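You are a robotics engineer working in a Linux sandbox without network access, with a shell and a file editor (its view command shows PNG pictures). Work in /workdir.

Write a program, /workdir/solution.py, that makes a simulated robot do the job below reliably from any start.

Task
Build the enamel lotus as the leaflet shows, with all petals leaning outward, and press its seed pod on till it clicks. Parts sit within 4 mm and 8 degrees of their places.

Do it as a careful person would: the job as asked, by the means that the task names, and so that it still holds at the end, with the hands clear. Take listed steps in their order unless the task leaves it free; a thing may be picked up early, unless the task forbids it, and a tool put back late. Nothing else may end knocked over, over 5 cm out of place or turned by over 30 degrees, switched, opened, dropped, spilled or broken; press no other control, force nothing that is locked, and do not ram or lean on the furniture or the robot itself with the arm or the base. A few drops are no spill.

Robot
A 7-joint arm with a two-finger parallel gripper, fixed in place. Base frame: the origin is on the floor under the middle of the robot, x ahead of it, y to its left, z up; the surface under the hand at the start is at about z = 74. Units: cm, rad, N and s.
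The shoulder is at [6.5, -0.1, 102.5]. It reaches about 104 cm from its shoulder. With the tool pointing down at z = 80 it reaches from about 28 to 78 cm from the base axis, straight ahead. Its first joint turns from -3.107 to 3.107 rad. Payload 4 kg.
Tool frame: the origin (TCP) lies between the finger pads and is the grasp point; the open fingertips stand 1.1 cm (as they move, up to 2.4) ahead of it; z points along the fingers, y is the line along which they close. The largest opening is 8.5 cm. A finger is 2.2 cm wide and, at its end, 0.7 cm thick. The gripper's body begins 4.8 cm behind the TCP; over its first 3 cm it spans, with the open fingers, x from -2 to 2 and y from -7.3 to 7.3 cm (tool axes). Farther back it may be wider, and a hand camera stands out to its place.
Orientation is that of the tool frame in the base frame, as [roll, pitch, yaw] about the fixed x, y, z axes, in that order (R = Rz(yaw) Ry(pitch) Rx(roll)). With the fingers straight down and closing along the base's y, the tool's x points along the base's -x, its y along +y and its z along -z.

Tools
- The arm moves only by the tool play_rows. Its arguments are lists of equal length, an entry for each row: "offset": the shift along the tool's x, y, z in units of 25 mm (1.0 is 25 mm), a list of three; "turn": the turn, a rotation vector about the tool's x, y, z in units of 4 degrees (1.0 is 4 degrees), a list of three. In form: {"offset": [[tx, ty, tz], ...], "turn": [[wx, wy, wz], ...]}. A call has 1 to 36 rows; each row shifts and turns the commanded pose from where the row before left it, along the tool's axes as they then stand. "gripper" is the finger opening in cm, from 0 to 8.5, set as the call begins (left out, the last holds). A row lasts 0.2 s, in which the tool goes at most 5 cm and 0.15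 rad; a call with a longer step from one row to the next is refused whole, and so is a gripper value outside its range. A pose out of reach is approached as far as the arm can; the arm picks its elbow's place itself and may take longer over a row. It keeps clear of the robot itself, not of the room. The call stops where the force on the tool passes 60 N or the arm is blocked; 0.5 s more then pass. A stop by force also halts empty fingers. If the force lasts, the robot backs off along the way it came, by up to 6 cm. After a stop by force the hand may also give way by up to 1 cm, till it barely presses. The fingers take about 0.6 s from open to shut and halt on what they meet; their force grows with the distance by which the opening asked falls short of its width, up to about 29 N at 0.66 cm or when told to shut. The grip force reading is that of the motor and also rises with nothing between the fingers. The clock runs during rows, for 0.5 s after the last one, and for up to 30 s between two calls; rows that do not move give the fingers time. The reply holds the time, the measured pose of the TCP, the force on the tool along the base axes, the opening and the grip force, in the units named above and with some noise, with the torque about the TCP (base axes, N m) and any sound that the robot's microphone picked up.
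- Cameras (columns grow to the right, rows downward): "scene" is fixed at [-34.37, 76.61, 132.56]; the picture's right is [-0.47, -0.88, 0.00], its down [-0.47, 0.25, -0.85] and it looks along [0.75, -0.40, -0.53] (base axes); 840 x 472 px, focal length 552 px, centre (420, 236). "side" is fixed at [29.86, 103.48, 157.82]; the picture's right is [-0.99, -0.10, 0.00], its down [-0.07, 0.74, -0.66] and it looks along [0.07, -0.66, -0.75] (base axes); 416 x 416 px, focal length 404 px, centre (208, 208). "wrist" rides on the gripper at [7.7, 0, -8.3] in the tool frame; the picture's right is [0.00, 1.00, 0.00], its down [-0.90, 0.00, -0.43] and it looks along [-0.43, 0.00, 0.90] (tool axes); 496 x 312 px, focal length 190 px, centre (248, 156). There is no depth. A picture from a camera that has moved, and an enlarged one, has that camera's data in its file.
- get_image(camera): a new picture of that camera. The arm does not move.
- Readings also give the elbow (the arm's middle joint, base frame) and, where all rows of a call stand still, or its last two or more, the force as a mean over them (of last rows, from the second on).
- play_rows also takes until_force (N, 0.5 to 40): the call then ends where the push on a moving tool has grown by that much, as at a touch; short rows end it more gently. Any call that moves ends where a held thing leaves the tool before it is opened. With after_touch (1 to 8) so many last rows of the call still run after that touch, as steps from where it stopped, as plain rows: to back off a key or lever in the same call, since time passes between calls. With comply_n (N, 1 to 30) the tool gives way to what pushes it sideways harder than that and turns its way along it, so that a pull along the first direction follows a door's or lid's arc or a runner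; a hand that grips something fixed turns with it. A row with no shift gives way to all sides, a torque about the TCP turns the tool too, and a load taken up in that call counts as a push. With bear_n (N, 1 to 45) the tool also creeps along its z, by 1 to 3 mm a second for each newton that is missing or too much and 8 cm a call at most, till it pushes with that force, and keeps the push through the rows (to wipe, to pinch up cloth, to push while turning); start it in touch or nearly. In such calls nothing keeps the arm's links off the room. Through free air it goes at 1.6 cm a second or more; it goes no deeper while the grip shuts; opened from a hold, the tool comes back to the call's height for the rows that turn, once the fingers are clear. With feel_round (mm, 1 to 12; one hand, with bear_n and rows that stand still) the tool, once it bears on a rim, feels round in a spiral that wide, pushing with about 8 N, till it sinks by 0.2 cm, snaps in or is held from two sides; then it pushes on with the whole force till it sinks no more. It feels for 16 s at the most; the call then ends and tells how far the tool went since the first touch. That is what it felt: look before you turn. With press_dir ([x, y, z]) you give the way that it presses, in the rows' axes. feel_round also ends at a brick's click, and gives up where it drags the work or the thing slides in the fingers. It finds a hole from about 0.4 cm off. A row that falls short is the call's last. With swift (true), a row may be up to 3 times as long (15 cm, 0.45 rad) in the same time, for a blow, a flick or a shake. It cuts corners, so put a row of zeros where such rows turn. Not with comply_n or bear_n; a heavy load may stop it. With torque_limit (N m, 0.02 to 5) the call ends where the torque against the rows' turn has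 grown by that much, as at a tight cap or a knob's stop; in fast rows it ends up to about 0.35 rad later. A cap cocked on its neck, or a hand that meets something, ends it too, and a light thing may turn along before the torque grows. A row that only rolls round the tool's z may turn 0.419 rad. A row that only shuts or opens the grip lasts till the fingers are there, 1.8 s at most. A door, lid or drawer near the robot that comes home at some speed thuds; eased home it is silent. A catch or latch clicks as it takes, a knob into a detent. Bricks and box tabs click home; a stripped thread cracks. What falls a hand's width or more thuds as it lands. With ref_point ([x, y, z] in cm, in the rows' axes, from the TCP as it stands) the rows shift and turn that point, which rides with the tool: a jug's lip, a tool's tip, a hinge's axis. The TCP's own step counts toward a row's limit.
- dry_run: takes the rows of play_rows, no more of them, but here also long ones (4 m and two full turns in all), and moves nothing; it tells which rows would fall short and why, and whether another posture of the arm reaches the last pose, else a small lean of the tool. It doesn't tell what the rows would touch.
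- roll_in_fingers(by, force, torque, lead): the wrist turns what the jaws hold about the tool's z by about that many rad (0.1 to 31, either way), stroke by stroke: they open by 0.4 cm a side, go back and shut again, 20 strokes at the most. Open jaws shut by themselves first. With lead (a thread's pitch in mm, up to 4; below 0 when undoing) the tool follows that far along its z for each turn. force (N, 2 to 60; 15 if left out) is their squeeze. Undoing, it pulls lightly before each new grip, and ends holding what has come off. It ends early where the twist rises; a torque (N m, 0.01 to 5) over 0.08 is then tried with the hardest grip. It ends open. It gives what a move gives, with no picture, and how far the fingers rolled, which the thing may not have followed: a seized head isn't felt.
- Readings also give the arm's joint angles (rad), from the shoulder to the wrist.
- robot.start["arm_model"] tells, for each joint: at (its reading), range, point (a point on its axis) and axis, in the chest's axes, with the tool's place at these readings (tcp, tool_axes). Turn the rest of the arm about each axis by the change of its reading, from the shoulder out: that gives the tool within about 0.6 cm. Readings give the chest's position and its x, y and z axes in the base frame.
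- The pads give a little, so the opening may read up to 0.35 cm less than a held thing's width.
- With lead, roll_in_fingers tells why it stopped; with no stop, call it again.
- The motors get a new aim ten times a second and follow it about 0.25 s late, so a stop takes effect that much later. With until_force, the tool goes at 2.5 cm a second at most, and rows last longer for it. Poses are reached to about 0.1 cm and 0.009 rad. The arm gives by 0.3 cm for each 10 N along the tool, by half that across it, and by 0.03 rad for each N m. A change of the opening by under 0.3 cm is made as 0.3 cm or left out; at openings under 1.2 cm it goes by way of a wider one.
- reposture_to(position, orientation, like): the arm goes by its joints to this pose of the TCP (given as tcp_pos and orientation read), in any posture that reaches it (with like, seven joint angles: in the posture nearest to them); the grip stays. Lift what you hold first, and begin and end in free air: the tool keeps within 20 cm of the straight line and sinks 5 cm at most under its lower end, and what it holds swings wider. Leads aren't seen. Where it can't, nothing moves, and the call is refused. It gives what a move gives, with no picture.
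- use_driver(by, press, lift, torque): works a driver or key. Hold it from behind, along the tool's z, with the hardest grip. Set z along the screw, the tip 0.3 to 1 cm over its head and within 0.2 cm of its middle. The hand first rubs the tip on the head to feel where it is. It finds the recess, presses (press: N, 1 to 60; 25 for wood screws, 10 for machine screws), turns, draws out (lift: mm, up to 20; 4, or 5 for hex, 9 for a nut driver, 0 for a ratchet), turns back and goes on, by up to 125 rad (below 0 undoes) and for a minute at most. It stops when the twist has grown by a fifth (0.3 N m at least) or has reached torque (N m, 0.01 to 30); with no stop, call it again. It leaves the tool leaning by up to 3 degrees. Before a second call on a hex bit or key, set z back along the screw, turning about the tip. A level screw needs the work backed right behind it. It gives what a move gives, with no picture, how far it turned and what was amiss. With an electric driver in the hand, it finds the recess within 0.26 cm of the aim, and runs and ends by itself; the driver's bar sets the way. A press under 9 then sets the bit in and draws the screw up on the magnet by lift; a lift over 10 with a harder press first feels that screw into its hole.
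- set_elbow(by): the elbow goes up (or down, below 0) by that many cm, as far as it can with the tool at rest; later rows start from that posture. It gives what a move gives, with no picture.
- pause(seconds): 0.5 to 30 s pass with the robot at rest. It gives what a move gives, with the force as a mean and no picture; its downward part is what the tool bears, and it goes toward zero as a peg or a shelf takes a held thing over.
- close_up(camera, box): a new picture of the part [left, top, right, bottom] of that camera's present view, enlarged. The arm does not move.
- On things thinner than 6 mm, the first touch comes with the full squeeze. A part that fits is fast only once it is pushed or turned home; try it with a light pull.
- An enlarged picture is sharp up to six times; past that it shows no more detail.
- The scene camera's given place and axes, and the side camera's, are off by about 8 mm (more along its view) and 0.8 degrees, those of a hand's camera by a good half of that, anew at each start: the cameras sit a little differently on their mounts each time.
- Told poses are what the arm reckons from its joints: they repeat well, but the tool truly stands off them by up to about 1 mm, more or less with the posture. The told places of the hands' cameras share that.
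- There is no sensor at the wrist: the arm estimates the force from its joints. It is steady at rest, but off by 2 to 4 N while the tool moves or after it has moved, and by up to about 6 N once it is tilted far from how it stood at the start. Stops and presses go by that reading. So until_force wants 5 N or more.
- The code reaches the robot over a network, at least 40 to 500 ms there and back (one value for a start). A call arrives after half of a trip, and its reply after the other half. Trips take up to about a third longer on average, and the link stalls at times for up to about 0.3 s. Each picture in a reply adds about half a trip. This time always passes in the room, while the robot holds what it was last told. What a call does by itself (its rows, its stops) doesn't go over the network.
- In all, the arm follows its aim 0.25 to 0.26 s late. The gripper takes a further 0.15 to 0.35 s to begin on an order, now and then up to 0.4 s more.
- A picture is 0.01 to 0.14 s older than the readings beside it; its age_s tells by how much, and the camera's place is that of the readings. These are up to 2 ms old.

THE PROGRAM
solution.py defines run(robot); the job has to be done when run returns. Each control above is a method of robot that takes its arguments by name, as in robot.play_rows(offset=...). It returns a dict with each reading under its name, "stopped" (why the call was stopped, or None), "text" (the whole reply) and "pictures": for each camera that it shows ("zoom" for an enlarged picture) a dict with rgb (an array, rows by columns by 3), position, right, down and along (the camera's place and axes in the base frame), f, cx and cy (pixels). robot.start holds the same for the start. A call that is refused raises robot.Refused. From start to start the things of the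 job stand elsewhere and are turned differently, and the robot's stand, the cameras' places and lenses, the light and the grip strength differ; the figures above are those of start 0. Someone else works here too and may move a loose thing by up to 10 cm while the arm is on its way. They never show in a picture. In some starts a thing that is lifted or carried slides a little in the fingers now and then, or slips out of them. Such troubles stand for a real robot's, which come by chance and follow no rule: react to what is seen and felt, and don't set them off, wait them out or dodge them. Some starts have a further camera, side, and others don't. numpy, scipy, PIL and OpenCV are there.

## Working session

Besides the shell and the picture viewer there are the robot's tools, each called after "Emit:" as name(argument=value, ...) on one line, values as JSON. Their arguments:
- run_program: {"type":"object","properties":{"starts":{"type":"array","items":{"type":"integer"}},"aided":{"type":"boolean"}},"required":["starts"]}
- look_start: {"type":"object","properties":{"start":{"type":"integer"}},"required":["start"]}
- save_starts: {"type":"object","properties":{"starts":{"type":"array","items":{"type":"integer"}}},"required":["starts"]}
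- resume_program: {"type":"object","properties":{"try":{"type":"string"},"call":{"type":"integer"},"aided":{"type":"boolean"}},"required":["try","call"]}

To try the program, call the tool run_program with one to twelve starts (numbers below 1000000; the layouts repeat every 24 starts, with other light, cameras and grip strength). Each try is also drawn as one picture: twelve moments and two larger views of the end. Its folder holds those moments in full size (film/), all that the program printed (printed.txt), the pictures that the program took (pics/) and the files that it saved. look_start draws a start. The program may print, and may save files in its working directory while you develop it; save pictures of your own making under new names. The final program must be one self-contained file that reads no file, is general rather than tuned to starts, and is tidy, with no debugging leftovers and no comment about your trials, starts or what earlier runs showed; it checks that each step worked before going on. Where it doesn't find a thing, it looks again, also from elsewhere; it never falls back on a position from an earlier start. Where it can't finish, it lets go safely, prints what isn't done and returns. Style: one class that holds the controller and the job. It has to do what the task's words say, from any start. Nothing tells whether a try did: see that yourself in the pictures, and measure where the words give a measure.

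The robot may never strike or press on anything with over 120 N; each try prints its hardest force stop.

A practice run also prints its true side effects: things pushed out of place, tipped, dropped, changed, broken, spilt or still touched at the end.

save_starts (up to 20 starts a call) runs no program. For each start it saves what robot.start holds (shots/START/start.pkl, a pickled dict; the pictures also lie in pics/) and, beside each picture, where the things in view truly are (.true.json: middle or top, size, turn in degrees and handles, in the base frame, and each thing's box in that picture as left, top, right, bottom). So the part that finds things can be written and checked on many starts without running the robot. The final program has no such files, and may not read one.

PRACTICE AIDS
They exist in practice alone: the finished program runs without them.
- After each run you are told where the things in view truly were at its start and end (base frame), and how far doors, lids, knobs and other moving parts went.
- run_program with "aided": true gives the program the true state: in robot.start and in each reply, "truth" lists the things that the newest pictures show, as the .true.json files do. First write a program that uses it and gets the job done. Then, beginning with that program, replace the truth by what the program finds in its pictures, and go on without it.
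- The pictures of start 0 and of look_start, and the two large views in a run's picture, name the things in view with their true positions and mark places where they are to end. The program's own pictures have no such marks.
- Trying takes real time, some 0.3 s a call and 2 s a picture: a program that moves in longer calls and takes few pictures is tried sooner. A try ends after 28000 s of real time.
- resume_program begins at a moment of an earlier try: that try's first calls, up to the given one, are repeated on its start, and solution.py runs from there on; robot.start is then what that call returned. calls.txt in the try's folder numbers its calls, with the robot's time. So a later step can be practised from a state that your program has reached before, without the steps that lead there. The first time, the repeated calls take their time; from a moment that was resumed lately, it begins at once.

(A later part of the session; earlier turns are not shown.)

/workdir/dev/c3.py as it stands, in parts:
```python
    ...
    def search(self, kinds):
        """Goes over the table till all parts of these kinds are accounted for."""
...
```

Emit:
run_program(starts=[69,70,71,72,73,74,75,76,77,78,79,80], aided=false)

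```text
start 69: the program ran to its end; ended at 1763 s after 874 calls; force stops 0; side effects: none; picture: runs/029_start69/film.png
truly, at the start (base frame, cm): lotus stand middle [41.3, 24.7, 78.5], turned -87.0 degrees; large petal middle [26.5, 53.6, 75.0], turned 146.0 degrees; large petal middle [20.7, 61.9, 76.0], turned 18.0 degrees; large petal middle [21.8, 48.5, 78.4], turned 52.0 degrees; large petal middle [28.8, 67.6, 74.7], turned 35.0 degrees; large petal middle [7.9, 61.9, 75.0], turned -80.0 degrees; small petal middle [59.6, 2.6, 75.8], turned 31.0 degrees; small petal middle [49.9, 10.4, 74.8], turned 17.0 degrees; small petal middle [69.3, -1.6, 75.0], turned -115.0 degrees; small petal middle [67.9, 27.1, 75.4], turned 46.0 degrees; small petal middle [75.9, 17.2, 75.4], turned -58.0 degrees; seed pod middle [74.1, 2.6, 76.1], turned -9.0 degrees; large petal board middle [18.7, 58.6, 75.2], turned -38.0 degrees
truly, at the end (base frame, cm): lotus stand middle [41.3, 24.7, 78.5], turned -87.0 degrees; large petal middle [34.2, 24.3, 83.7], turned -177.0 degrees; large petal middle [38.9, 31.4, 83.7], turned 111.0 degrees; large petal middle [46.9, 29.1, 83.7], turned 39.0 degrees; large petal middle [47.3, 20.7, 83.7], turned -33.0 degrees; large petal middle [39.4, 17.8, 83.7], turned -105.0 degrees; small petal middle [45.3, 24.8, 84.4], turned 3.0 degrees; small petal middle [38.1, 26.9, 84.4], turned 147.0 degrees; small petal middle [42.7, 21.0, 84.4], turned -69.0 degrees; small petal middle [42.4, 28.4, 84.4], turned 75.0 degrees; small petal middle [38.3, 22.2, 84.4], turned -141.0 degrees; seed pod middle [41.3, 24.7, 84.1], turned 39.0 degrees; small petal board middle [66.0, 12.6, 75.2], turned -50.0 degrees
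The lotus is built and its pod has clicked.
e e lS lS lS lS lS i sR sS sT e sR sS sT e sR sS sT e sR sS sTc e sR sS i pE pS i flower 11 real 1818

start 70: the program ran to its end; ended at 1668 s after 868 calls; force stops 0; side effects: none; picture: runs/029_start70/film.png
truly, at the start (base frame, cm): lotus stand middle [30.4, 35.4, 78.5], turned 89.0 degrees; large petal middle [6.1, 59.3, 74.7], turned -82.0 degrees; large petal middle [26.2, 56.3, 75.0], turned 118.0 degrees; large petal middle [18.0, 47.9, 74.7], turned -85.0 degrees; large petal middle [33.7, 67.9, 75.0], turned 172.0 degrees; large petal middle [28.0, 73.3, 74.9], turned 128.0 degrees; small petal middle [67.3, 22.7, 75.4], turned -154.0 degrees; small petal middle [74.3, 23.3, 74.9], turned -97.0 degrees; small petal middle [45.5, 20.3, 74.7], turned 78.0 degrees; small petal middle [61.2, 8.6, 75.3], turned -97.0 degrees; small petal middle [65.3, 13.6, 75.4], turned -131.0 degrees; seed pod middle [61.0, 34.1, 76.4], turned -147.0 degrees; small petal board middle [60.1, 22.0, 75.2], turned -59.0 degrees; lotus leaflet middle [64.1, 56.6, 87.3], turned -45.0 degrees
truly, at the end (base frame, cm): lotus stand middle [30.4, 35.4, 78.5], turned 89.0 degrees; large petal middle [24.7, 39.8, 83.7], turned 143.0 degrees; large petal middle [37.5, 35.3, 83.7], turned -1.0 degrees; large petal middle [32.7, 42.2, 83.7], turned 71.0 degrees; large petal middle [32.5, 28.6, 83.7], turned -73.0 degrees; large petal middle [24.6, 31.4, 83.7], turned -145.0 degrees; small petal middle [33.6, 33.1, 84.4], turned -37.0 degrees; small petal middle [29.2, 31.7, 84.4], turned -109.0 degrees; small petal middle [29.3, 39.2, 84.4], turned 107.0 degrees; small petal middle [33.6, 37.7, 84.4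], turned 35.0 degrees; small petal middle [26.5, 35.5, 84.4], turned 179.0 degrees; seed pod middle [30.4, 35.4, 84.1], turned 179.0 degrees; small petal board middle [60.1, 22.0, 75.2], turned -59.0 degrees; lotus leaflet middle [64.1, 56.6, 87.3], turned -45.0 degrees
Setback: the fingers did not close on the small petal.
The lotus is built and its pod has clicked.
e e lS lS lSx lTc e lS lTc e lS i sSx sS sR sS sTc e sR sS e ! 0 DRAG e sTc e sR sS i pE pS i flower 11 real 1800

start 71: the program ran to its end; ended at 1968 s after 964 calls; force stops 0; side effects: none; picture: runs/029_start71/film.png
truly, at the start (base frame, cm): lotus stand middle [24.5, 35.8, 78.5], turned 141.0 degrees; large petal middle [4.3, 64.5, 74.8], turned -146.0 degrees; large petal middle [23.9, 57.1, 75.2], turned 178.0 degrees; large petal middle [19.0, 46.7, 76.4], turned -135.0 degrees; large petal middle [15.1, 52.3, 76.3], turned -138.0 degrees; large petal middle [24.2, 70.6, 74.5], turned -74.0 degrees; small petal middle [57.6, 25.4, 75.3], turned -42.0 degrees; small petal middle [76.6, 14.1, 75.4], turned 70.0 degrees; small petal middle [71.9, 6.0, 75.2], turned 126.0 degrees; small petal middle [59.5, 32.5, 74.6], turned 12.0 degrees; small petal middle [41.4, 11.2, 74.5], turned -171.0 degrees; seed pod middle [70.2, 17.3, 76.4], turned -70.0 degrees
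truly, at the end (base frame, cm): lotus stand middle [24.5, 35.8, 78.5], turned 141.0 degrees; large petal middle [17.6, 34.0, 83.7], turned -165.0 degrees; large petal middle [20.6, 41.8, 83.7], turned 123.0 degrees; large petal middle [31.2, 33.3, 83.7], turned -21.0 degrees; large petal middle [29.0, 41.4, 83.7], turned 51.0 degrees; large petal middle [24.2, 28.7, 83.7], turned -93.0 degrees; small petal middle [26.7, 32.5, 84.4], turned -57.0 degrees; small petal middle [22.1, 32.8, 84.4], turned -129.0 degrees; small petal middle [20.9, 37.2, 84.4], turned 159.0 degrees; small petal middle [24.7, 39.8, 84.4], turned 87.0 degrees; small petal middle [28.3, 36.9, 84.4], turned 15.0 degrees; seed pod middle [24.5, 35.8, 84.1], turned 51.0 degrees
The lotus is built and its pod has clicked.
e e lS lS lTc e lS lTc e lS lTc e lS i sS ? e sT e sTc e sS sTc e sR sS DRAG e DRAG ? e sR sS sTc e sR sS i pE pS i flower 11 real 1978

start 72: the program ran to its end; ended at 2377 s after 1028 calls; force stops 0; side effects: none; picture: runs/029_start72/film.png
truly, at the start (base frame, cm): lotus stand middle [38.8, 32.6, 78.5], turned 101.0 degrees; large petal middle [11.4, 58.5, 74.8], turned -51.0 degrees; large petal middle [33.6, 54.7, 75.2], turned 83.0 degrees; large petal middle [24.3, 48.7, 76.0], turned 20.0 degrees; large petal middle [21.9, 68.0, 75.0], turned -135.0 degrees; large petal middle [27.6, 73.0, 74.5], turned -126.0 degrees; small petal middle [60.0, 13.7, 79.1], turned 46.0 degrees; small petal middle [55.2, 11.5, 75.8], turned 15.0 degrees; small petal middle [64.3, 1.0, 74.7], turned 89.0 degrees; small petal middle [59.5, 7.9, 75.6], turned 11.0 degrees; small petal middle [87.0, 9.1, 74.5], turned -133.0 degrees; seed pod middle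 [73.4, 21.4, 76.4], turned -140.0 degrees; small petal board middle [71.3, 13.1, 75.2], turned -44.0 degrees
truly, at the end (base frame, cm): lotus stand middle [38.8, 33.1, 78.5], turned 107.0 degrees; large petal middle [42.8, 27.2, 83.7], turned -55.0 degrees; large petal middle [39.0, 40.2, 83.7], turned 89.0 degrees; large petal middle [45.7, 35.2, 83.8], turned 17.0 degrees; large petal middle [34.5, 27.5, 83.7], turned -127.0 degrees; large petal middle [32.1, 35.5, 83.7], turned 161.0 degrees; small petal middle [41.2, 36.2, 84.4], turned 53.0 degrees; small petal middle [38.7, 29.2, 84.4], turned -91.0 degrees; small petal middle [36.6, 36.3, 84.4], turned 125.0 degrees; small petal middle [35.0, 32.0, 84.4], turned -163.0 degrees; small petal middle [42.5, 31.8, 84.4], turned -19.0 degrees; seed pod middle [38.8, 33.1, 84.1], turned -4.0 degrees; small petal board middle [71.3, 13.1, 75.2], turned -44.0 degrees; lotus leaflet middle [75.5, 48.3, 87.3], turned -54.0 degrees
The lotus is built and its pod has clicked.
e e lS lTc e lSx lTc e lS lTc e lS lTc e lSxx i sSx sS sT e sRxxxxx sS sTc e sR sS sTc e sR sSx i pE pS i flower 11 real 2229

start 73: the program ran to its end; ended at 2580 s after 1231 calls; force stops 0; side effects: none; picture: runs/029_start73/film.png
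truly, at the start (base frame, cm): lotus stand middle [50.4, 27.8, 78.5], turned 94.0 degrees; large petal middle [12.7, 57.5, 74.3], turned -148.0 degrees; large petal middle [25.7, 48.9, 76.1], turned 108.0 degrees; large petal middle [42.3, 60.0, 74.8], turned 101.0 degrees; large petal middle [20.9, 67.2, 74.7], turned 106.0 degrees; large petal middle [35.2, 48.5, 75.0], turned 144.0 degrees; small petal middle [57.0, 14.4, 75.3], turned -85.0 degrees; small petal middle [70.7, 27.6, 75.3], turned 123.0 degrees; small petal middle [64.4, 4.8, 75.8], turned 74.0 degrees; small petal middle [73.7, 9.7, 76.0], turned -72.0 degrees; small petal middle [79.0, 19.1, 75.3], turned -138.0 degrees; seed pod middle [84.3, 11.3, 76.4], turned -60.0 degrees; small petal board middle [71.7, 13.9, 75.2], turned -52.0 degrees
truly, at the end (base frame, cm): lotus stand middle [50.4, 27.8, 78.5], turned 94.0 degrees; large petal middle [44.9, 23.3, 83.7], turned -140.0 degrees; large petal middle [53.1, 21.2, 83.7], turned -68.0 degrees; large petal middle [44.4, 31.7, 83.7], turned 148.0 degrees; large petal middle [52.2, 34.7, 83.7], turned 76.0 degrees; large petal middle [57.5, 28.3, 83.7], turned 4.0 degrees; small petal middle [49.4, 24.0, 84.4], turned -104.0 degrees; small petal middle [53.5, 30.3, 84.4], turned 40.0 degrees; small petal middle [46.5, 27.6, 84.4], turned -176.0 degrees; small petal middle [49.0, 31.5, 84.4], turned 112.0 degrees; small petal middle [53.7, 25.7, 84.4], turned -32.0 degrees; seed pod middle [50.4, 27.8, 84.1], turned -71.0 degrees; small petal board middle [71.7, 13.9, 75.2], turned -52.0 degrees
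Setback: the held thing left the tool.
Setback: the fingers did not close on the small petal.
Setback: the held thing left the tool.
Setback: the held thing left the tool.
The lotus is built and its pod has clicked.
e e lS lS lS lT e lS lTc e lS i sS sR ! e sR sSxx 0 DRAG e e ! sT e sRxx sS 0 DRAG e sTc e sRxx sS 0 DRAG e sTc e sR sS i ! e pT e pE ! e e e e e e pS i flower 11 real 2522

start 74: the program ran to its end; ended at 2366 s after 1038 calls; force stops 0; side effects: none; picture: runs/029_start74/film.png
truly, at the start (base frame, cm): lotus stand middle [35.3, 37.4, 78.5], turned 26.0 degrees; large petal middle [7.7, 61.5, 75.0], turned -117.0 degrees; large petal middle [19.5, 45.2, 74.6], turned 139.0 degrees; large petal middle [27.0, 62.2, 76.4], turned -150.0 degrees; large petal middle [20.5, 72.9, 75.0], turned 7.0 degrees; large petal middle [32.1, 56.1, 75.2], turned 72.0 degrees; small petal middle [57.9, 12.5, 76.4], turned 87.0 degrees; small petal middle [59.2, 4.2, 74.5], turned -54.0 degrees; small petal middle [70.8, 5.7, 76.1], turned 21.0 degrees; small petal middle [71.0, 28.0, 75.4], turned 8.0 degrees; small petal middle [74.9, 20.6, 75.4], turned 108.0 degrees; seed pod middle [85.9, 17.4, 75.8], turned 116.0 degrees; large petal board middle [23.8, 60.5, 75.2], turned -52.0 degrees
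truly, at the end (base frame, cm): lotus stand middle [35.3, 37.4, 78.5], turned 26.0 degrees; large petal middle [38.5, 31.0, 83.7], turned -64.0 degrees; large petal middle [30.2, 32.4, 83.7], turned -136.0 degrees; large petal middle [42.4, 38.4, 83.7], turned 8.0 degrees; large petal middle [29.0, 40.7, 83.7], turned 152.0 degrees; large petal middle [36.5, 44.4, 83.7], turned 80.0 degrees; small petal middle [34.6, 33.5, 84.4], turned -100.0 degrees; small petal middle [38.8, 35.5, 84.4], turned -28.0 degrees; small petal middle [33.6, 40.9, 84.4], turned 116.0 degrees; small petal middle [38.1, 40.1, 84.4], turned 44.0 degrees; small petal middle [31.4, 36.8, 84.4], turned -172.0 degrees; seed pod middle [35.3, 37.4, 84.1], turned -111.0 degrees; small petal board middle [70.2, 14.6, 75.2], turned -46.0 degrees
Setback: the fingers did not close on the small petal.
The lotus is built and its pod has clicked.
e e lS lS lS lTc e lS lTc e lSxxxxx i sT e sS sR sS sT e sR sS e ! sTc e sR sS 0 DRAG e sR sS i pT e pE ? e pS i flower 11 real 2524

start 75: the program ran to its end; ended at 2537 s after 1161 calls; force stops 0; side effects: none; picture: runs/029_start75/film.png
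truly, at the start (base frame, cm): lotus stand middle [42.1, 26.5, 78.5], turned 57.0 degrees; large petal middle [34.5, 54.8, 75.0], turned -122.0 degrees; large petal middle [21.8, 65.5, 75.2], turned -30.0 degrees; large petal middle [24.9, 43.5, 75.2], turned -165.0 degrees; large petal middle [8.3, 54.9, 75.2], turned -55.0 degrees; large petal middle [29.5, 60.5, 74.7], turned 54.0 degrees; small petal middle [64.6, 28.7, 75.2], turned -34.0 degrees; small petal middle [62.4, 22.0, 76.2], turned 164.0 degrees; small petal middle [49.2, 10.0, 74.6], turned -28.0 degrees; small petal middle [77.9, 16.5, 74.5], turned -37.0 degrees; small petal middle [66.4, 17.7, 76.1], turned 27.0 degrees; seed pod middle [68.7, 3.6, 76.4], turned -18.0 degrees; small petal board middle [63.8, 12.9, 75.2], turned -57.0 degrees
truly, at the end (base frame, cm): lotus stand middle [42.1, 26.5, 78.5], turned 57.0 degrees; large petal middle [47.6, 31.1, 83.7], turned 39.0 degrees; large petal middle [35.0, 26.1, 83.7], turned -177.0 degrees; large petal middle [48.1, 22.7, 83.7], turned -33.0 degrees; large petal middle [40.3, 19.6, 83.7], turned -105.0 degrees; large petal middle [39.5, 33.2, 83.7], turned 111.0 degrees; small petal middle [43.1, 30.3, 84.4], turned 75.0 degrees; small petal middle [43.5, 22.9, 84.4], turned -69.0 degrees; small petal middle [38.8, 28.6, 84.4], turned 147.0 degrees; small petal middle [46.0, 26.8, 84.4], turned 3.0 degrees; small petal middle [39.0, 24.1, 84.4], turned -141.0 degrees; seed pod middle [42.1, 26.5, 84.1], turned 36.0 degrees; small petal board middle [63.7, 12.9, 75.2], turned -57.0 degrees
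Setback: the tab does not find its slot.
Setback: the held thing left the tool.
The lotus is built and its pod has clicked.
e e lS lS lS lS lTc e lRxxxxxxxx ! lT e lRx lS i sS sT e sTc e sS 0 sT e sR sS 0 DRAG e sT e ! e ? e sR sS 0 DRAG e sTc e sR sS i pE pS i flower 11 real 2445

start 76: the program ran to its end; ended at 1812 s after 895 calls; force stops 0; side effects: none; picture: runs/029_start76/film.png
truly, at the start (base frame, cm): lotus stand middle [52.9, 6.4, 78.5], turned 67.0 degrees; large petal middle [44.3, 50.2, 74.7], turned 62.0 degrees; large petal middle [58.7, 28.0, 75.2], turned 4.0 degrees; large petal middle [63.7, 45.5, 75.0], turned -164.0 degrees; large petal middle [66.1, 27.7, 74.7], turned 19.0 degrees; large petal middle [63.9, 35.9, 75.2], turned -61.0 degrees; small petal middle [63.1, -23.0, 75.4], turned 7.0 degrees; small petal middle [61.9, -37.8, 75.3], turned 118.0 degrees; small petal middle [50.4, -39.1, 75.3], turned -54.0 degrees; small petal middle [67.5, -29.7, 74.9], turned -87.0 degrees; small petal middle [43.0, -17.1, 75.3], turned -110.0 degrees; seed pod middle [63.9, -6.8, 75.5], turned -98.0 degrees; small petal board middle [54.5, -27.0, 75.2], turned -90.0 degrees
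truly, at the end (base frame, cm): lotus stand middle [52.9, 6.4, 78.5], turned 67.0 degrees; large petal middle [57.5, 11.7, 83.7], turned 49.0 degrees; large petal middle [45.9, 4.7, 83.7], turned -167.0 degrees; large petal middle [59.4, 3.6, 83.7], turned -23.0 degrees; large petal middle [52.3, -0.8, 83.7], turned -95.0 degrees; large petal middle [49.1, 12.5, 83.7], turned 121.0 degrees; small petal middle [49.2, 7.9, 84.4], turned 157.0 degrees; small petal middle [54.9, 3.0, 84.4], turned -59.0 degrees; small petal middle [53.2, 10.3, 84.4], turned 85.0 degrees; small petal middle [56.7, 7.3, 84.4], turned 13.0 degrees; small petal middle [50.3, 3.4, 84.4], turned -131.0 degrees; seed pod middle [52.9, 6.4, 84.1], turned -70.0 degrees; small petal board middle [54.5, -27.0, 75.2], turned -90.0 degrees; lotus leaflet middle [87.5, -0.3, 87.3], turned -104.0 degrees
The lotus is built and its pod has clicked.
e e lS lS lS lS lR lS i sR sS sR sS sT e sR sS sTc e sR sS sTc e sR sS i pE pS i flower 11 real 1887

start 77: the program ran to its end; ended at 2316 s after 1187 calls; force stops 0; side effects: none; picture: runs/029_start77/film.png
truly, at the start (base frame, cm): lotus stand middle [34.0, 25.0, 78.5], turned -1.0 degrees; large petal middle [6.3, 52.1, 74.4], turned -70.0 degrees; large petal middle [31.2, 48.6, 75.0], turned 140.0 degrees; large petal middle [19.1, 42.8, 75.6], turned -90.0 degrees; large petal middle [21.1, 67.4, 75.2], turned -133.0 degrees; large petal middle [32.9, 63.3, 74.7], turned -2.0 degrees; small petal middle [63.4, 23.4, 75.3], turned -144.0 degrees; small petal middle [52.1, 6.9, 76.0], turned 94.0 degrees; small petal middle [71.0, -7.0, 74.5], turned 60.0 degrees; small petal middle [75.5, 13.5, 75.3], turned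 -105.0 degrees; small petal middle [54.8, 2.0, 75.0], turned -10.0 degrees; seed pod middle [73.1, 2.6, 76.4], turned 95.0 degrees; small petal board middle [66.1, 9.1, 75.2], turned -42.0 degrees
truly, at the end (base frame, cm): lotus stand middle [34.1, 25.0, 78.5], turned -1.0 degrees; large petal middle [38.4, 30.6, 83.7], turned 53.0 degrees; large petal middle [27.2, 22.9, 83.7], turned -163.0 degrees; large petal middle [40.8, 22.6, 83.7], turned -19.0 degrees; large petal middle [30.0, 30.8, 83.7], turned 125.0 degrees; large petal middle [33.9, 17.8, 83.7], turned -91.0 degrees; small petal middle [34.2, 28.9, 84.4], turned 89.0 degrees; small petal middle [31.7, 21.8, 84.4], turned -127.0 degrees; small petal middle [37.8, 26.1, 84.4], turned 17.0 degrees; small petal middle [36.3, 21.7, 84.4], turned -55.0 degrees; small petal middle [30.3, 26.2, 84.4], turned 161.0 degrees; seed pod middle [34.1, 25.0, 84.1], turned -175.0 degrees; small petal board middle [66.1, 9.1, 75.2], turned -42.0 degrees
Setback: stopped in row 2: the held thing left the tool.
Setback: the fingers did not close on the large petal.
Setback: the held thing left the tool.
Setback: the held thing left the tool.
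Setback: the held thing left the tool.
Setback: stopped in row 5: the held thing left the tool.
The lotus is built and its pod has clicked.
e e ! e lS lS lS lS e ! lTc e lS i sSxx sR sS sR sS sTc e ! e i sTc e sR sS ! e i DRAG e sTc e ! e i 0 ! e i 0 DRAG e 0 DRAG e sTc e sTc e sR sS i pE pS i flower 11 real 2412

start 78: the program ran to its end; ended at 1943 s after 925 calls; force stops 0; side effects: none; picture: runs/029_start78/film.png
truly, at the start (base frame, cm): lotus stand middle [29.0, 44.4, 78.5], turned 4.0 degrees; large petal middle [3.1, 60.6, 76.0], turned 82.0 degrees; large petal middle [6.3, 81.1, 74.7], turned 29.0 degrees; large petal middle [10.9, 69.0, 75.3], turned 162.0 degrees; large petal middle [23.8, 69.3, 74.7], turned 12.0 degrees; large petal middle [14.1, 75.1, 75.0], turned -178.0 degrees; small petal middle [55.8, 23.5, 75.4], turned -120.0 degrees; small petal middle [47.2, 11.5, 74.6], turned -7.0 degrees; small petal middle [58.5, 32.2, 75.4], turned 32.0 degrees; small petal middle [66.8, 25.6, 74.6], turned -163.0 degrees; small petal middle [51.4, 40.2, 75.4], turned 163.0 degrees; seed pod middle [52.9, 33.9, 76.4], turned -80.0 degrees; small petal board middle [50.1, 26.7, 75.2], turned -40.0 degrees
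truly, at the end (base frame, cm): lotus stand middle [29.0, 44.5, 78.5], turned 4.0 degrees; large petal middle [32.8, 50.5, 83.7], turned 58.0 degrees; large petal middle [22.3, 41.8, 83.7], turned -158.0 degrees; large petal middle [35.9, 42.7, 83.7], turned -14.0 degrees; large petal middle [24.4, 50.0, 83.7], turned 130.0 degrees; large petal middle [29.4, 37.3, 83.7], turned -86.0 degrees; small petal middle [28.7, 48.4, 84.4], turned 94.0 degrees; small petal middle [32.6, 45.9, 84.4], turned 22.0 degrees; small petal middle [26.8, 41.2, 84.4], turned -122.0 degrees; small petal middle [25.2, 45.4, 84.4], turned 166.0 degrees; small petal middle [31.4, 41.4, 84.4], turned -50.0 degrees; seed pod middle [29.0, 44.5, 84.1], turned -34.0 degrees; small petal board middle [50.1, 26.7, 75.2], turned -40.0 degrees; lotus leaflet middle [51.2, 65.6, 87.3], turned -44.0 degrees
Setback: the held thing left the tool.
Setback: the held thing left the tool.
The lotus is built and its pod has clicked.
e e lS lS ? e lTc e lSxx ? e ? e ! e i lS 0 DRAG e lS i sS sS sR sS sTc e sR sS sTc e sR sS i ! e i pS i flower 11 real 1868

start 79: the program ran to its end; ended at 2420 s after 1043 calls; force stops 0; side effects: none; picture: runs/029_start79/film.png
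truly, at the start (base frame, cm): lotus stand middle [35.6, 36.3, 78.5], turned -104.0 degrees; large petal middle [26.2, 70.9, 74.7], turned 14.0 degrees; large petal middle [33.6, 58.3, 75.0], turned 102.0 degrees; large petal middle [20.2, 55.3, 75.2], turned -10.0 degrees; large petal middle [8.7, 63.8, 74.8], turned -170.0 degrees; large petal middle [4.6, 54.2, 74.4], turned -46.0 degrees; small petal middle [61.9, -6.3, 74.5], turned -158.0 degrees; small petal middle [60.2, 0.8, 75.4], turned 153.0 degrees; small petal middle [70.6, 23.0, 75.3], turned 164.0 degrees; small petal middle [61.3, 26.8, 75.0], turned -105.0 degrees; small petal middle [70.0, 4.2, 75.3], turned 139.0 degrees; seed pod middle [76.3, 12.3, 76.4], turned 149.0 degrees; large petal board middle [20.6, 58.3, 75.2], turned -39.0 degrees
truly, at the end (base frame, cm): lotus stand middle [35.6, 36.2, 78.5], turned -104.0 degrees; large petal middle [40.2, 30.7, 83.7], turned -50.0 degrees; large petal middle [35.1, 43.4, 83.7], turned 94.0 degrees; large petal middle [28.7, 38.0, 83.7], turned 166.0 degrees; large petal middle [42.3, 38.9, 83.7], turned 22.0 degrees; large petal middle [31.9, 30.2, 83.7], turned -122.0 degrees; small petal middle [33.1, 39.3, 84.4], turned 130.0 degrees; small petal middle [32.0, 34.8, 84.4], turned -158.0 degrees; small petal middle [35.9, 32.3, 84.4], turned -86.0 degrees; small petal middle [37.8, 39.6, 84.4], turned 58.0 degrees; small petal middle [39.4, 35.3, 84.4], turned -14.0 degrees; seed pod middle [35.6, 36.2, 84.1], turned 83.0 degrees; lotus leaflet middle [68.8, 50.6, 87.3], turned -52.0 degrees; small petal board middle [64.7, 12.4, 75.2], turned -45.0 degrees
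Setback: the held thing left the tool.
Setback: stopped in row 6: the held thing left the tool.
The lotus is built and its pod has clicked.
e e lS lS lT e lS lTc e lS lTc e lS i sS ! e sR sS sTc e ! e i sR sS sTc e sR sS 0 DRAG e sTc e sR sS i pT e pE pS i flower 11 real 2305

start 80: the program ran to its end; ended at 1734 s after 879 calls; force stops 0; side effects: none; picture: runs/029_start80/film.png
truly, at the start (base frame, cm): lotus stand middle [47.2, 14.1, 78.5], turned 94.0 degrees; large petal middle [71.1, 47.5, 75.2], turned 91.0 degrees; large petal middle [61.2, 33.8, 75.0], turned 85.0 degrees; large petal middle [59.6, 52.7, 76.5], turned -32.0 degrees; large petal middle [45.8, 44.2, 74.7], turned -159.0 degrees; large petal middle [46.3, 33.3, 74.4], turned 98.0 degrees; small petal middle [68.4, -33.8, 74.6], turned 44.0 degrees; small petal middle [68.4, -21.4, 75.4], turned -94.0 degrees; small petal middle [72.0, -16.8, 74.6], turned 117.0 degrees; small petal middle [63.7, -12.8, 76.1], turned 14.0 degrees; small petal middle [46.4, -31.4, 75.1], turned 114.0 degrees; seed pod middle [52.1, -22.4, 76.4], turned 115.0 degrees; small petal board middle [58.2, -19.0, 75.2], turned -96.0 degrees
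truly, at the end (base frame, cm): lotus stand middle [47.2, 14.1, 78.5], turned 94.0 degrees; large petal middle [49.8, 7.5, 83.7], turned -68.0 degrees; large petal middle [41.1, 17.9, 83.7], turned 148.0 degrees; large petal middle [54.3, 14.6, 83.7], turned 4.0 degrees; large petal middle [48.9, 21.0, 83.7], turned 76.0 degrees; large petal middle [41.7, 9.5, 83.7], turned -140.0 degrees; small petal middle [43.3, 13.9, 84.4], turned -176.0 degrees; small petal middle [46.2, 10.3, 84.4], turned -104.0 degrees; small petal middle [50.5, 12.0, 84.4], turned -32.0 degrees; small petal middle [50.2, 16.6, 84.4], turned 40.0 degrees; small petal middle [45.7, 17.7, 84.4], turned 112.0 degrees; seed pod middle [47.2, 14.1, 84.1], turned 124.0 degrees; small petal board middle [58.2, -19.0, 75.2], turned -96.0 degrees; lotus leaflet middle [86.3, 11.7, 87.3], turned -85.0 degrees
The lotus is built and its pod has clicked.
e e lS lS lS lT e lS lTc e lS i sS sR sS sTc e sR sS sTc e sR sS 0 DRAG e sTc e sR sS i pE pS i flower 11 real 1819
```

```bash
cd /workdir; tail -48 runs/029_start72/notes.txt | cut -c1-200
```

```text
2187 v201   play {'gripper': 0.0} stop: None F [-0.5, -1.2, -1.4] w 3.19 z 77.86
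2192 v202   held n0 0.65 tab moved [-0.04  0.01  0.22] turn [0. 0. 0.] vs rough [0. 0. 0.]
2192 v202   route 1 edge 23 top 93 clear 0.8
2204 v202 set_down pod end None [55.78 24.23 74.1 ] [  0.   0. 180.] tilt 50
2206 v203   held n0 0.55 tab moved [ 0.17 -0.   -0.14] turn [0. 0. 0.] vs rough [0. 0. 0.]
2215 v204   held n0 0.60 tab moved [-0.22  0.01  0.21] turn [0. 0. 0.] vs rough [0. 0. 0.]
2219 v204   play {'until_force': 6} stop: None F [0.8, -3.5, 0.9] w 3.19 z 78.46
2225 v204 plan pod [55.78 24.23 76.7 ] -> stand shut 3.2 worth 0.50 0.50 tilt 0 grip [0.   0.   5.31] [180.   0.   0.]
2269 v205  renew True [-0.05  0.29  0.  ] 23.2
2269 v205  replan pod [55.74 24.52 76.7 ] -> stand shut 3.2 worth 0.50 0.50 tilt 0 grip [0.   0.   5.31] [180.  -0. -40.]
2278 v205   play {'until_force': 8} stop: None F [-1.1, 1.4, -2.9] w 4.08 z 79.36
2280 v205   play {'gripper': 0.0} stop: None F [-1.0, 1.6, -2.5] w 3.12 z 79.41
2285 v206   held n0 0.76 tab moved [-0.07 -0.   -0.1 ] turn [0. 0. 0.] vs rough [0. 0. 0.]
2285 v206   route 3 edge 16 top 97 clear 1.0
2298 v207   held n0 0.68 tab moved [ 0.01 -0.   -0.02] turn [0. 0. 0.] vs rough [0. 0. 0.]
2298 v208   goal [0. 0.] 0.0
2298 v208   route 1 edge 16 top 96 clear 0.9
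2301 v208 press_on pod stand ('pod', 0) [38.83 32.7  81.9 ] [  0.    0.  116.5] tilt 0
2306 v209   held n0 0.73 tab moved [-0.02  0.01  0.02] turn [0. 0. 0.] vs rough [0. 0. 0.]
2310 v210   held n0 0.76 tab moved [-0.01 -0.    0.01] turn [0. 0. 0.] vs rough [0. 0. 0.]
2310 v210   slot [0. 0.]
2314 v210   play {'until_force': 6} stop: stopped in row 5: the force on the tool changed by as much as was asked; th F [0.3, 0.7, 0.4] w 3.12 z 88.54
2321 v210   play {'bear_n': 25, 'feel_round': 5} stop: stopped in row 3: it sank and bears again, or is held from two sides; the c F [-1.4, 1.2, 0.2] w 3.12 z 87.21 the tool went since the first touch
2325 v210   OFF False [ 0.1   0.33 -1.35] 0.011 [ 0.75  0.53 -0.04  1.67  0.01  0.94  0.55] []
2328 v211   seated ('pod', 0) True 0.71 [-0.03  0.28  0.01] [ -2.6   0.8 -15.2]
2355 v214   seated ('small', 3) True 0.96 [-0.49  0.12 -0.12] [-0.4  0.2  6.1]
2355 v214   seated ('large', 0) False 0.15 [ 0.74 -0.34 -0.01] [-10.7 -12.6  -2.6]
2355 v214   seated ('large', 1) False 0.20 [-0.06  0.46 -0.26] [-1.4  1.4 -4.6]
2355 v214   seated ('large', 2) True 0.95 [ 0.26 -0.07 -0.03] [-0.4 -0.5  5.8]
2355 v214   seated ('large', 3) True 0.95 [-0.33  0.05 -0.1 ] [-0.6 -0.2  4.8]
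2355 v214   seated ('large', 4) False 0.23 [ 0.29 -0.67 -0.04] [-1.2  0.8 11.6]
2355 v214   seated ('small', 0) False 0.22 [0.03 0.39 0.32] [ 8.6 -3.1 -1.2]
2355 v214   seated ('small', 1) True 0.84 [ 0.52  0.09 -0.06] [-0.4 -0.9  4.3]
2355 v214   seated ('small', 2) True 0.92 [-0.08 -0.29 -0.09] [-0.7  0.7  5.5]
2355 v214   seated ('small', 4) False 0.27 [ 0.13 -1.17  0.42] [-12.3   3.4  11.4]
2355 v214   seated ('pod', 0) True 0.71 [-0.06  0.51  0.02] [ -0.6   1.3 -15.3]
2355 v214   seated ('large', 0) True 0.88 [ 0.01 -0.04  0.02] [-0.9  0.4  0.2]
2355 v214   seated ('large', 1) True 0.95 [ 0.03 -0.   -0.05] [ 0.4 -0.7  0. ]
2355 v214   seated ('large', 2) True 0.95 [ 0.01 -0.04 -0.05] [-0.1 -0.5  0.5]
2355 v214   seated ('large', 3) True 0.95 [ 0.04  0.01 -0.08] [-0.3 -0.2 -0.4]
2355 v214   seated ('large', 4) True 0.84 [ 0.05 -0.04 -0.09] [-0.4 -0.6  0.4]
2355 v214   seated ('small', 0) True 0.87 [ 0.02  0.01 -0.06] [-0.1  0.3  0.7]
2355 v214   seated ('small', 1) True 0.84 [ 0.06  0.05 -0.08] [-0.1 -0.9 -0.9]
2355 v214   seated ('small', 2) True 0.91 [-0.02 -0.01 -0.08] [-0.4  0.7  0.3]
2355 v214   seated ('small', 3) True 0.96 [ 0.03 -0.02 -0.09] [-0.1  0.2  0.9]
2355 v214   seated ('small', 4) True 0.90 [ 0.01  0.05 -0.05] [ 0.4  0.2 -0.1]
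2355 v214   seated ('pod', 0) True 0.70 [-0.13  0.02  0.02] [ -0.4   1.7 -20.6]
2355 v214 inspect_flower  flower 11
```

```bash
cd /workdir && show(){ awk -v a="$2" -v b="$3" 'NR>=a && NR<=b' runs/$1/notes.txt | grep -v "play\|route" | cut -c1-175; }; n=$(grep -n "insert large rack" runs/029_start75/notes.txt | head -1 | cut -d: -f1); show 029_start75 $((n-14)) $((n+58))
```

```text
509 v56 set_down large table None [35.36 47.42 75.14] [ -0.   51.5 -65. ] tilt 16
557 v59 examine [36.89 44.14 74.62] 8 s0.86 s0.94 s0.94 s0.96 s0.93 p0.74 l0.81 flower 4
557 v59 plan large [36.89 44.13 74.56] -> rack shut 5.3 worth 0.62 -0.01 tilt 18 grip [-4.35  0.    0.01] [180. -70.   0.]
581 v60  renew True [ 0.03 -0.04  0.  ] 0.2
581 v60  replan large [36.91 44.09 74.56] -> rack shut 5.3 worth 0.62 -0.01 tilt 18 grip [-4.35  0.    0.01] [180. -70.   0.]
593 v61   held n1 0.86 tab moved [ 0.01 -0.03  0.34] turn [-0.5  4.9  0.5] vs rough [-0.02 -0.    0.32]
610 v62   held n2 0.89 tab moved [ 0.05 -0.04 -0.32] turn [-0.  -5.2  0.6] vs rough [-0.01 -0.    0.04]
610 v63   goal [-0.05  0.18] 0.5
613 v63 insert large rack 0 [ 6.72 51.6  76.56] [ 0.   0.  49.1] tilt 70
616 v64   held n3 0.90 tab moved [-0.03 -0.01  0.29] turn [-0.3  4.2 -0. ] vs rough [-0.03 -0.01  0.31]
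620 v65   held n4 0.89 tab moved [ 0.    0.01 -0.01] turn [ 0.1 -0.1 -0.1] vs rough [-0.04  0.    0.33]
620 v65   slot [0. 0.]
627 v66   push 0.8 res [-0.01  0.01] reached 0.11
632 v67   held n4 0.89 tab moved [ 0.02 -0.03 -0.14] turn [ 0.8 -1.4  0.5] vs rough [-0.05 -0.01  0.32]
636 v68   held n4 0.89 tab moved [-0.   -0.   -0.04] turn [-0.4 -0.7 -0.1] vs rough [-0.05 -0.01  0.31]
636 v68   slot [0. 0.]
643 v69   push 0.8 res [0.01 0.05] reached 0.08
648 v70   held n4 0.91 tab moved [ 0.01  0.01 -0.07] turn [-0.6 -0.7 -0.3] vs rough [-0.06 -0.01  0.31]
652 v71   held n4 0.89 tab moved [ 0.    0.   -0.03] turn [ 0.1 -0.3 -0.1] vs rough [-0.06 -0.    0.31]
652 v71   slot [0. 0.]
659 v72   push 0.8 res [-0.01 -0.04] reached 0.09
665 v73   held n4 0.92 tab moved [ 0.14 -0.01 -0.62] turn [ 1.  -7.6  0.5] vs rough [-0.01  0.01  0.04]
669 v74   held n4 0.90 tab moved [-0.07  0.02  0.24] turn [-1.6  3.2 -0.9] vs rough [-0.09 -0.    0.29]
669 v74   slot [0. 0.]
676 v75   push 0.8 res [ 0.06 -0.01] reached 0.14
681 v76   held n4 0.92 tab moved [ 0.14 -0.06 -0.45] turn [ 2.4 -5.7  1.6] vs rough [-0.01  0.01  0.04]
685 v77   held n4 0.93 tab moved [-0.01  0.05  0.01] turn [-1.8  0.1 -1.5] vs rough [-0.01  0.03  0.03]
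685 v77   slot [0. 0.]
692 v78   push 0.8 res [-0.05 -0.04] reached -0.08
698 v79   held n4 0.93 tab moved [ 0.09 -0.07 -0.26] turn [ 2.4 -2.8  2.1] vs rough [-0.02  0.02  0.04]
701 v80   held n4 0.93 tab moved [ 0.01 -0.02 -0.02] turn [ 0.3 -0.1  0.4] vs rough [-0.02  0.    0.04]
701 v80   slot [0. 0.]
709 v81   push 0.8 res [-0.03 -0.01] reached 0.15
714 v82   held n3 0.92 tab moved [ 0.03  0.06 -0.07] turn [-0.9 -0.7 -1.4] vs rough [-0.05  0.11  0.09]
718 v83   held n4 0.94 tab moved [-0.    0.   -0.01] turn [-0.2 -0.2 -0.1] vs rough [-0.03  0.09  0.05]
718 v83   slot [0. 0.]
725 v84   push 0.8 res [ 0.02 -0.01] reached 0.01
730 v85   held n4 0.92 tab moved [ 0.12 -0.01 -0.3 ] turn [-1.2 -3.4 -0.6] vs rough [-0.04  0.11  0.05]
734 v86   held n4 0.92 tab moved [-0.03  0.03  0.05] turn [-1.2  0.5 -1.1] vs rough [-0.03  0.11  0.04]
734 v86   slot [0. 0.]
742 v87   push 0.8 res [-0.03 -0.03] reached 0.01
744 v87 SETBACK the tab does not find its slot
749 v88   held n4 0.93 tab moved [ 0.06  0.03 -0.12] turn [-0.8 -1.5 -1. ] vs rough [-0.03  0.1   0.04]
763 v88 set_down large table None [ 5.77 61.87 75.79] [   0.    51.5 -176.4] tilt 36
764 v89   held n4 0.84 tab moved [-0.05  0.06  0.06] turn [-2.2  1.8 -2.2] vs rough [-0.02  0.11  0.04]
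769 v90   held n4 0.91 tab moved [-0.05 -0.06  0.08] turn [2.  1.1 1.9] vs rough [-0.03  0.11  0.04]
809 v93 examine [ 2.15 61.65 75.27] 8 s0.86 s0.94 s0.94 s0.96 s0.93 p0.74 l0.90 flower 4
809 v93 plan large [ 2.05 61.69 74.71] -> stand shut 5.3 worth 0.75 0.66 tilt 0 grip [-4.11  0.    1.07] [180. -50.   0.]
820 v94  renew True [-0.12  0.02  0.  ] 0.1
820 v94  replan large [ 1.93 61.71 74.71] -> stand shut 5.3 worth 0.75 0.66 tilt 0 grip [-4.11  0.    1.07] [180. -50.   0.]
832 v95   held n1 0.98 tab moved [-0.25 -0.09  0.06] turn [ 0.7 -2.3  0.3] vs rough [0.01 0.   0.02]
846 v96   held n2 0.94 tab moved [0.09 0.17 0.05] turn [-6.2  3.2 -0.4] vs rough [0. 0. 0.]
846 v97   goal [-0.06 -0.06] 0.1
```

```bash
cd /workdir && python - <<'E'
import glob,re
rows=[]
for f in sorted(glob.glob('runs/02[789]_start*/notes.txt')):
    cur=None; shut=None
    for l in open(f):
        m=re.search(r'v(\d+) insert (\w+) (\w+) .* tilt (\d+)',l)
        if m: cur=dict(run=f.split('/')[1],v=int(m[1]),kind=m[2],on=m[3],tilt=int(m[4]),x=0,grip=grip); rows.append(cur)
        m=re.search(r'replan .* grip (.*)',l)
        if m: grip=m[1]
        m=re.search(r'push ([\d.]+) res .* reached (-?[\d.]+)',l)
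        if m and cur and float(m[2])<float(m[1])-.33: cur['x']+=1
import numpy as np
for kind in ('large','small'):
  for on in ('stand','rack'):
    for lo,hi in ((0,20),(20,40),(40,55),(55,63),(63,80)):
        X=[r['x'] for r in rows if r['kind']==kind and r['on']==on and lo<=r['tilt']<hi]
        if X: print(kind,on,lo,hi,len(X),'any %.2f'%np.mean(np.array(X)>0),'mean %.2f'%np.mean(X))
for r in rows:
    if r['x']>1: print(r)
E
```

```text
large stand 0 20 26 any 0.00 mean 0.00
large stand 20 40 28 any 0.14 mean 0.32
large stand 40 55 86 any 0.02 mean 0.03
large stand 55 63 33 any 0.09 mean 0.09
large stand 63 80 3 any 0.00 mean 0.00
large rack 20 40 1 any 0.00 mean 0.00
large rack 40 55 13 any 0.62 mean 1.38
large rack 55 63 5 any 0.20 mean 0.60
large rack 63 80 5 any 0.40 mean 2.20
small stand 0 20 134 any 0.02 mean 0.03
small stand 20 40 2 any 0.00 mean 0.00
small stand 40 55 31 any 0.10 mean 0.13
small stand 55 63 8 any 0.00 mean 0.00
small rack 40 55 3 any 0.00 mean 0.00
small rack 55 63 16 any 0.00 mean 0.00
small rack 63 80 113 any 0.06 mean 0.16
{'run': '027_start21', 'v': 89, 'kind': 'small', 'on': 'rack', 'tilt': 66, 'x': 2, 'grip': '[-3.98  0.    1.87] [-180.  -70.   -0.]'}
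{'run': '027_start50', 'v': 98, 'kind': 'large', 'on': 'rack', 'tilt': 51, 'x': 3, 'grip': '[-4.11  0.    1.2 ] [180. -50.   0.]'}
{'run': '027_start50', 'v': 140, 'kind': 'large', 'on': 'rack', 'tilt': 51, 'x': 3, 'grip': '[-4.11  0.    1.18] [180. -50.   0.]'}
{'run': '027_start50', 'v': 164, 'kind': 'large', 'on': 'rack', 'tilt': 50, 'x': 3, 'grip': '[-4.11  0.    1.23] [180. -50.   0.]'}
{'run': '027_start50', 'v': 176, 'kind': 'large', 'on': 'rack', 'tilt': 58, 'x': 3, 'grip': '[-4.11  0.    1.23] [180. -50.   0.]'}
{'run': '027_start50', 'v': 215, 'kind': 'large', 'on': 'rack', 'tilt': 51, 'x': 3, 'grip': '[-4.11  0.    1.21] [180. -50.   0.]'}
{'run': '027_start50', 'v': 257, 'kind': 'large', 'on': 'rack', 'tilt': 51, 'x': 3, 'grip': '[-4.11 -0.    1.19] [180. -50.   0.]'}
{'run': '027_start51', 'v': 66, 'kind': 'large', 'on': 'rack', 'tilt': 70, 'x': 3, 'grip': '[-4.35 -0.   -0.07] [-180.  -70.   -0.]'}
{'run': '028_start21', 'v': 122, 'kind': 'small', 'on': 'rack', 'tilt': 69, 'x': 4, 'grip': '[-3.53  0.    1.87] [180. -70.   0.]'}
{'run': '028_start21', 'v': 158, 'kind': 'small', 'on': 'rack', 'tilt': 69, 'x': 2, 'grip': '[-3.53  0.    1.87] [180. -70.   0.]'}
{'run': '029_start72', 'v': 78, 'kind': 'large', 'on': 'stand', 'tilt': 30, 'x': 2, 'grip': '[-3.37  0.    2.78] [180. -30.   0.]'}
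{'run': '029_start72', 'v': 124, 'kind': 'small', 'on': 'rack', 'tilt': 70, 'x': 5, 'grip': '[-3.53  0.    1.8 ] [180. -70.   0.]'}
{'run': '029_start73', 'v': 112, 'kind': 'small', 'on': 'stand', 'tilt': 1, 'x': 2, 'grip': '[1.25 0.   4.72] [180.   0. 180.]'}
{'run': '029_start73', 'v': 142, 'kind': 'small', 'on': 'rack', 'tilt': 70, 'x': 2, 'grip': '[-3.53  0.    1.78] [180. -70.   0.]'}
{'run': '029_start73', 'v': 173, 'kind': 'small', 'on': 'rack', 'tilt': 70, 'x': 2, 'grip': '[-3.53 -0.    1.76] [-180.  -70.   -0.]'}
{'run': '029_start74', 'v': 67, 'kind': 'large', 'on': 'stand', 'tilt': 30, 'x': 5, 'grip': '[-3.37 -0.    2.77] [180. -30.   0.]'}
{'run': '029_start75', 'v': 63, 'kind': 'large', 'on': 'rack', 'tilt': 70, 'x': 8, 'grip': '[-4.35  0.    0.01] [180. -70.   0.]'}
{'run': '029_start77', 'v': 83, 'kind': 'small', 'on': 'stand', 'tilt': 49, 'x': 2, 'grip': '[-3.25  0.04  3.29] [169.7 -49.4  10. ]'}
{'run': '029_start78', 'v': 49, 'kind': 'large', 'on': 'stand', 'tilt': 51, 'x': 2, 'grip': '[-4.11  0.    1.16] [-180.  -50.    0.]'}
```

```bash
cd /workdir && cat dev/ov.py; show(){ awk -v a="$2" -v b="$3" 'NR>=a && NR<=b' runs/$1/notes.txt | grep -v "play\|route" | cut -c1-175; }; n=$(grep -n "v67 insert large" runs/029_start74/notes.txt | head -1 | cut -d: -f1); show 029_start74 $((n-8)) $((n+36))
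```

```text
# ov.py run:idx,idx ... : crops round the tab with stem outline (cyan) and goal slot (magenta, if logged)
exec(open('dev/off.py').read())
ims=[]
for a in sys.argv[1:]:
  run,idx=a.split(':'); L=load('runs/'+run)
  for i in map(int,idx.split(',')):
    r=L['views'][i]; v=as_view(r); k,T=r['fits'][-1]
    c=project(v,apply(T,-1.2*UP)); sc=v.f/np.linalg.norm(v.camera[:3,3]-T[:3,3]); K=max(1,int(round(75/sc)))
    im=draw(v,apply(T,STEM_OUTLINES[k](apply(inverse(T),v.camera[:3,3]))[0])[::2],(255,255,0),K)
    if r.get('goal') is not None: im=draw(v,apply(r['goal'],SLOT_OUTLINE(0)[0]),(255,0,255),K,im)
    c=(c*K).astype(int); im=cv2.copyMakeBorder(im,195,195,195,195,0); im=im[c[1]:c[1]+390,c[0]:c[0]+390].copy(); cv2.putText(im,f"{run} {i}",(4,14),0,.5,(0,255,255)); ims.append(im)
sheet(ims,4)
675 v64  replan large [53.32 28.19 74.66] -> stand shut 5.3 worth 0.64 0.61 tilt 20 grip [-3.37 -0.    2.77] [180. -30.   0.]
688 v65   held n1 0.95 tab moved [-0.18  0.02  0.13] turn [-0.2 -0.3 -0.3] vs rough [0.01 0.   0.  ]
708 v66   held n2 0.96 tab moved [ 0.01 -0.01 -0.  ] turn [0.1 0.  0.1] vs rough [0.01 0.01 0.01]
708 v67   goal [-0.08  0.03] 0.0
711 v67 insert large stand ('large', 3) [32.23 34.09 81.9 ] [   0.     0.  -136.3] tilt 30
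716 v68   held n3 0.96 tab moved [-0.   -0.   -0.01] turn [ 0.1 -0.1  0. ] vs rough [0.   0.01 0.01]
720 v69   held n4 0.96 tab moved [ 0.01 -0.   -0.  ] turn [0. 0. 0.] vs rough [-0.    0.    0.01]
720 v69   slot [0. 0.]
727 v70   push 0.8 res [-0.04 -0.01] reached 0.02
732 v71   held n4 0.95 tab moved [-0.01  0.   -0.01] turn [-0.  -0.2 -0. ] vs rough [0.03 0.01 0.04]
736 v72   held n4 0.96 tab moved [-0.   -0.   -0.02] turn [ 0.  -0.2 -0. ] vs rough [0.02 0.01 0.03]
736 v72   slot [0. 0.]
743 v73   push 0.8 res [ 0. -0.] reached 0.04
748 v74   held n4 0.95 tab moved [-0.01  0.   -0.01] turn [-0.1 -0.2  0. ] vs rough [0.03 0.02 0.05]
752 v75   held n4 0.96 tab moved [-0.01 -0.01 -0.04] turn [ 0.1 -0.3  0.1] vs rough [0.01 0.   0.01]
752 v75   slot [0. 0.]
759 v76   push 0.8 res [0.03 0.03] reached 0.02
764 v77   held n4 0.95 tab moved [-0.01 -0.   -0.02] turn [ 0.  -0.3  0. ] vs rough [0.01 0.   0.  ]
768 v78   held n4 0.96 tab moved [-0.  0. -0.] turn [-0.  -0.1 -0.1] vs rough [0.01 0.   0.  ]
768 v78   slot [0. 0.]
775 v79   push 0.8 res [-0.04 -0.08] reached 0.03
780 v80   held n4 0.95 tab moved [-0.   -0.   -0.01] turn [-0.  -0.1  0. ] vs rough [0.01 0.   0.  ]
784 v81   held n4 0.95 tab moved [ 0.   -0.01 -0.  ] turn [ 0. -0.  0.] vs rough [ 0.01 -0.    0.  ]
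784 v81   slot [0. 0.]
791 v82   push 0.8 res [-0.03  0.06] reached 0.03
796 v83   held n4 0.96 tab moved [-0.01  0.   -0.01] turn [-0.  -0.2 -0.1] vs rough [0.01 0.   0.  ]
800 v84   held n4 0.95 tab moved [ 0.01 -0.01  0.  ] turn [0.1 0.1 0.1] vs rough [ 0.01 -0.    0.  ]
800 v84   slot [0. 0.]
807 v85   push 0.8 res [0.08 0.03] reached 0.70
811 v86   push 1.35 res None reached 1.37
819 v87   seated ('large', 3) True 0.98 [-0.01 -0.04  0.04] [ 0.5 -0.   0.1]
853 v90   seated ('large', 0) True 0.96 [-0.04 -0.01  0.11] [-0.1  0.4 -0.1]
853 v90   seated ('large', 1) True 0.85 [ 0.02 -0.   -0.  ] [ 0.1 -0.1 -0.1]
853 v90   seated ('large', 2) True 0.82 [-0.04 -0.03  0.04] [-0.5  0.7 -0.5]
853 v90   seated ('large', 3) True 0.94 [-0.03  0.03  0.01] [ 0.3  0.7 -0.1]
```

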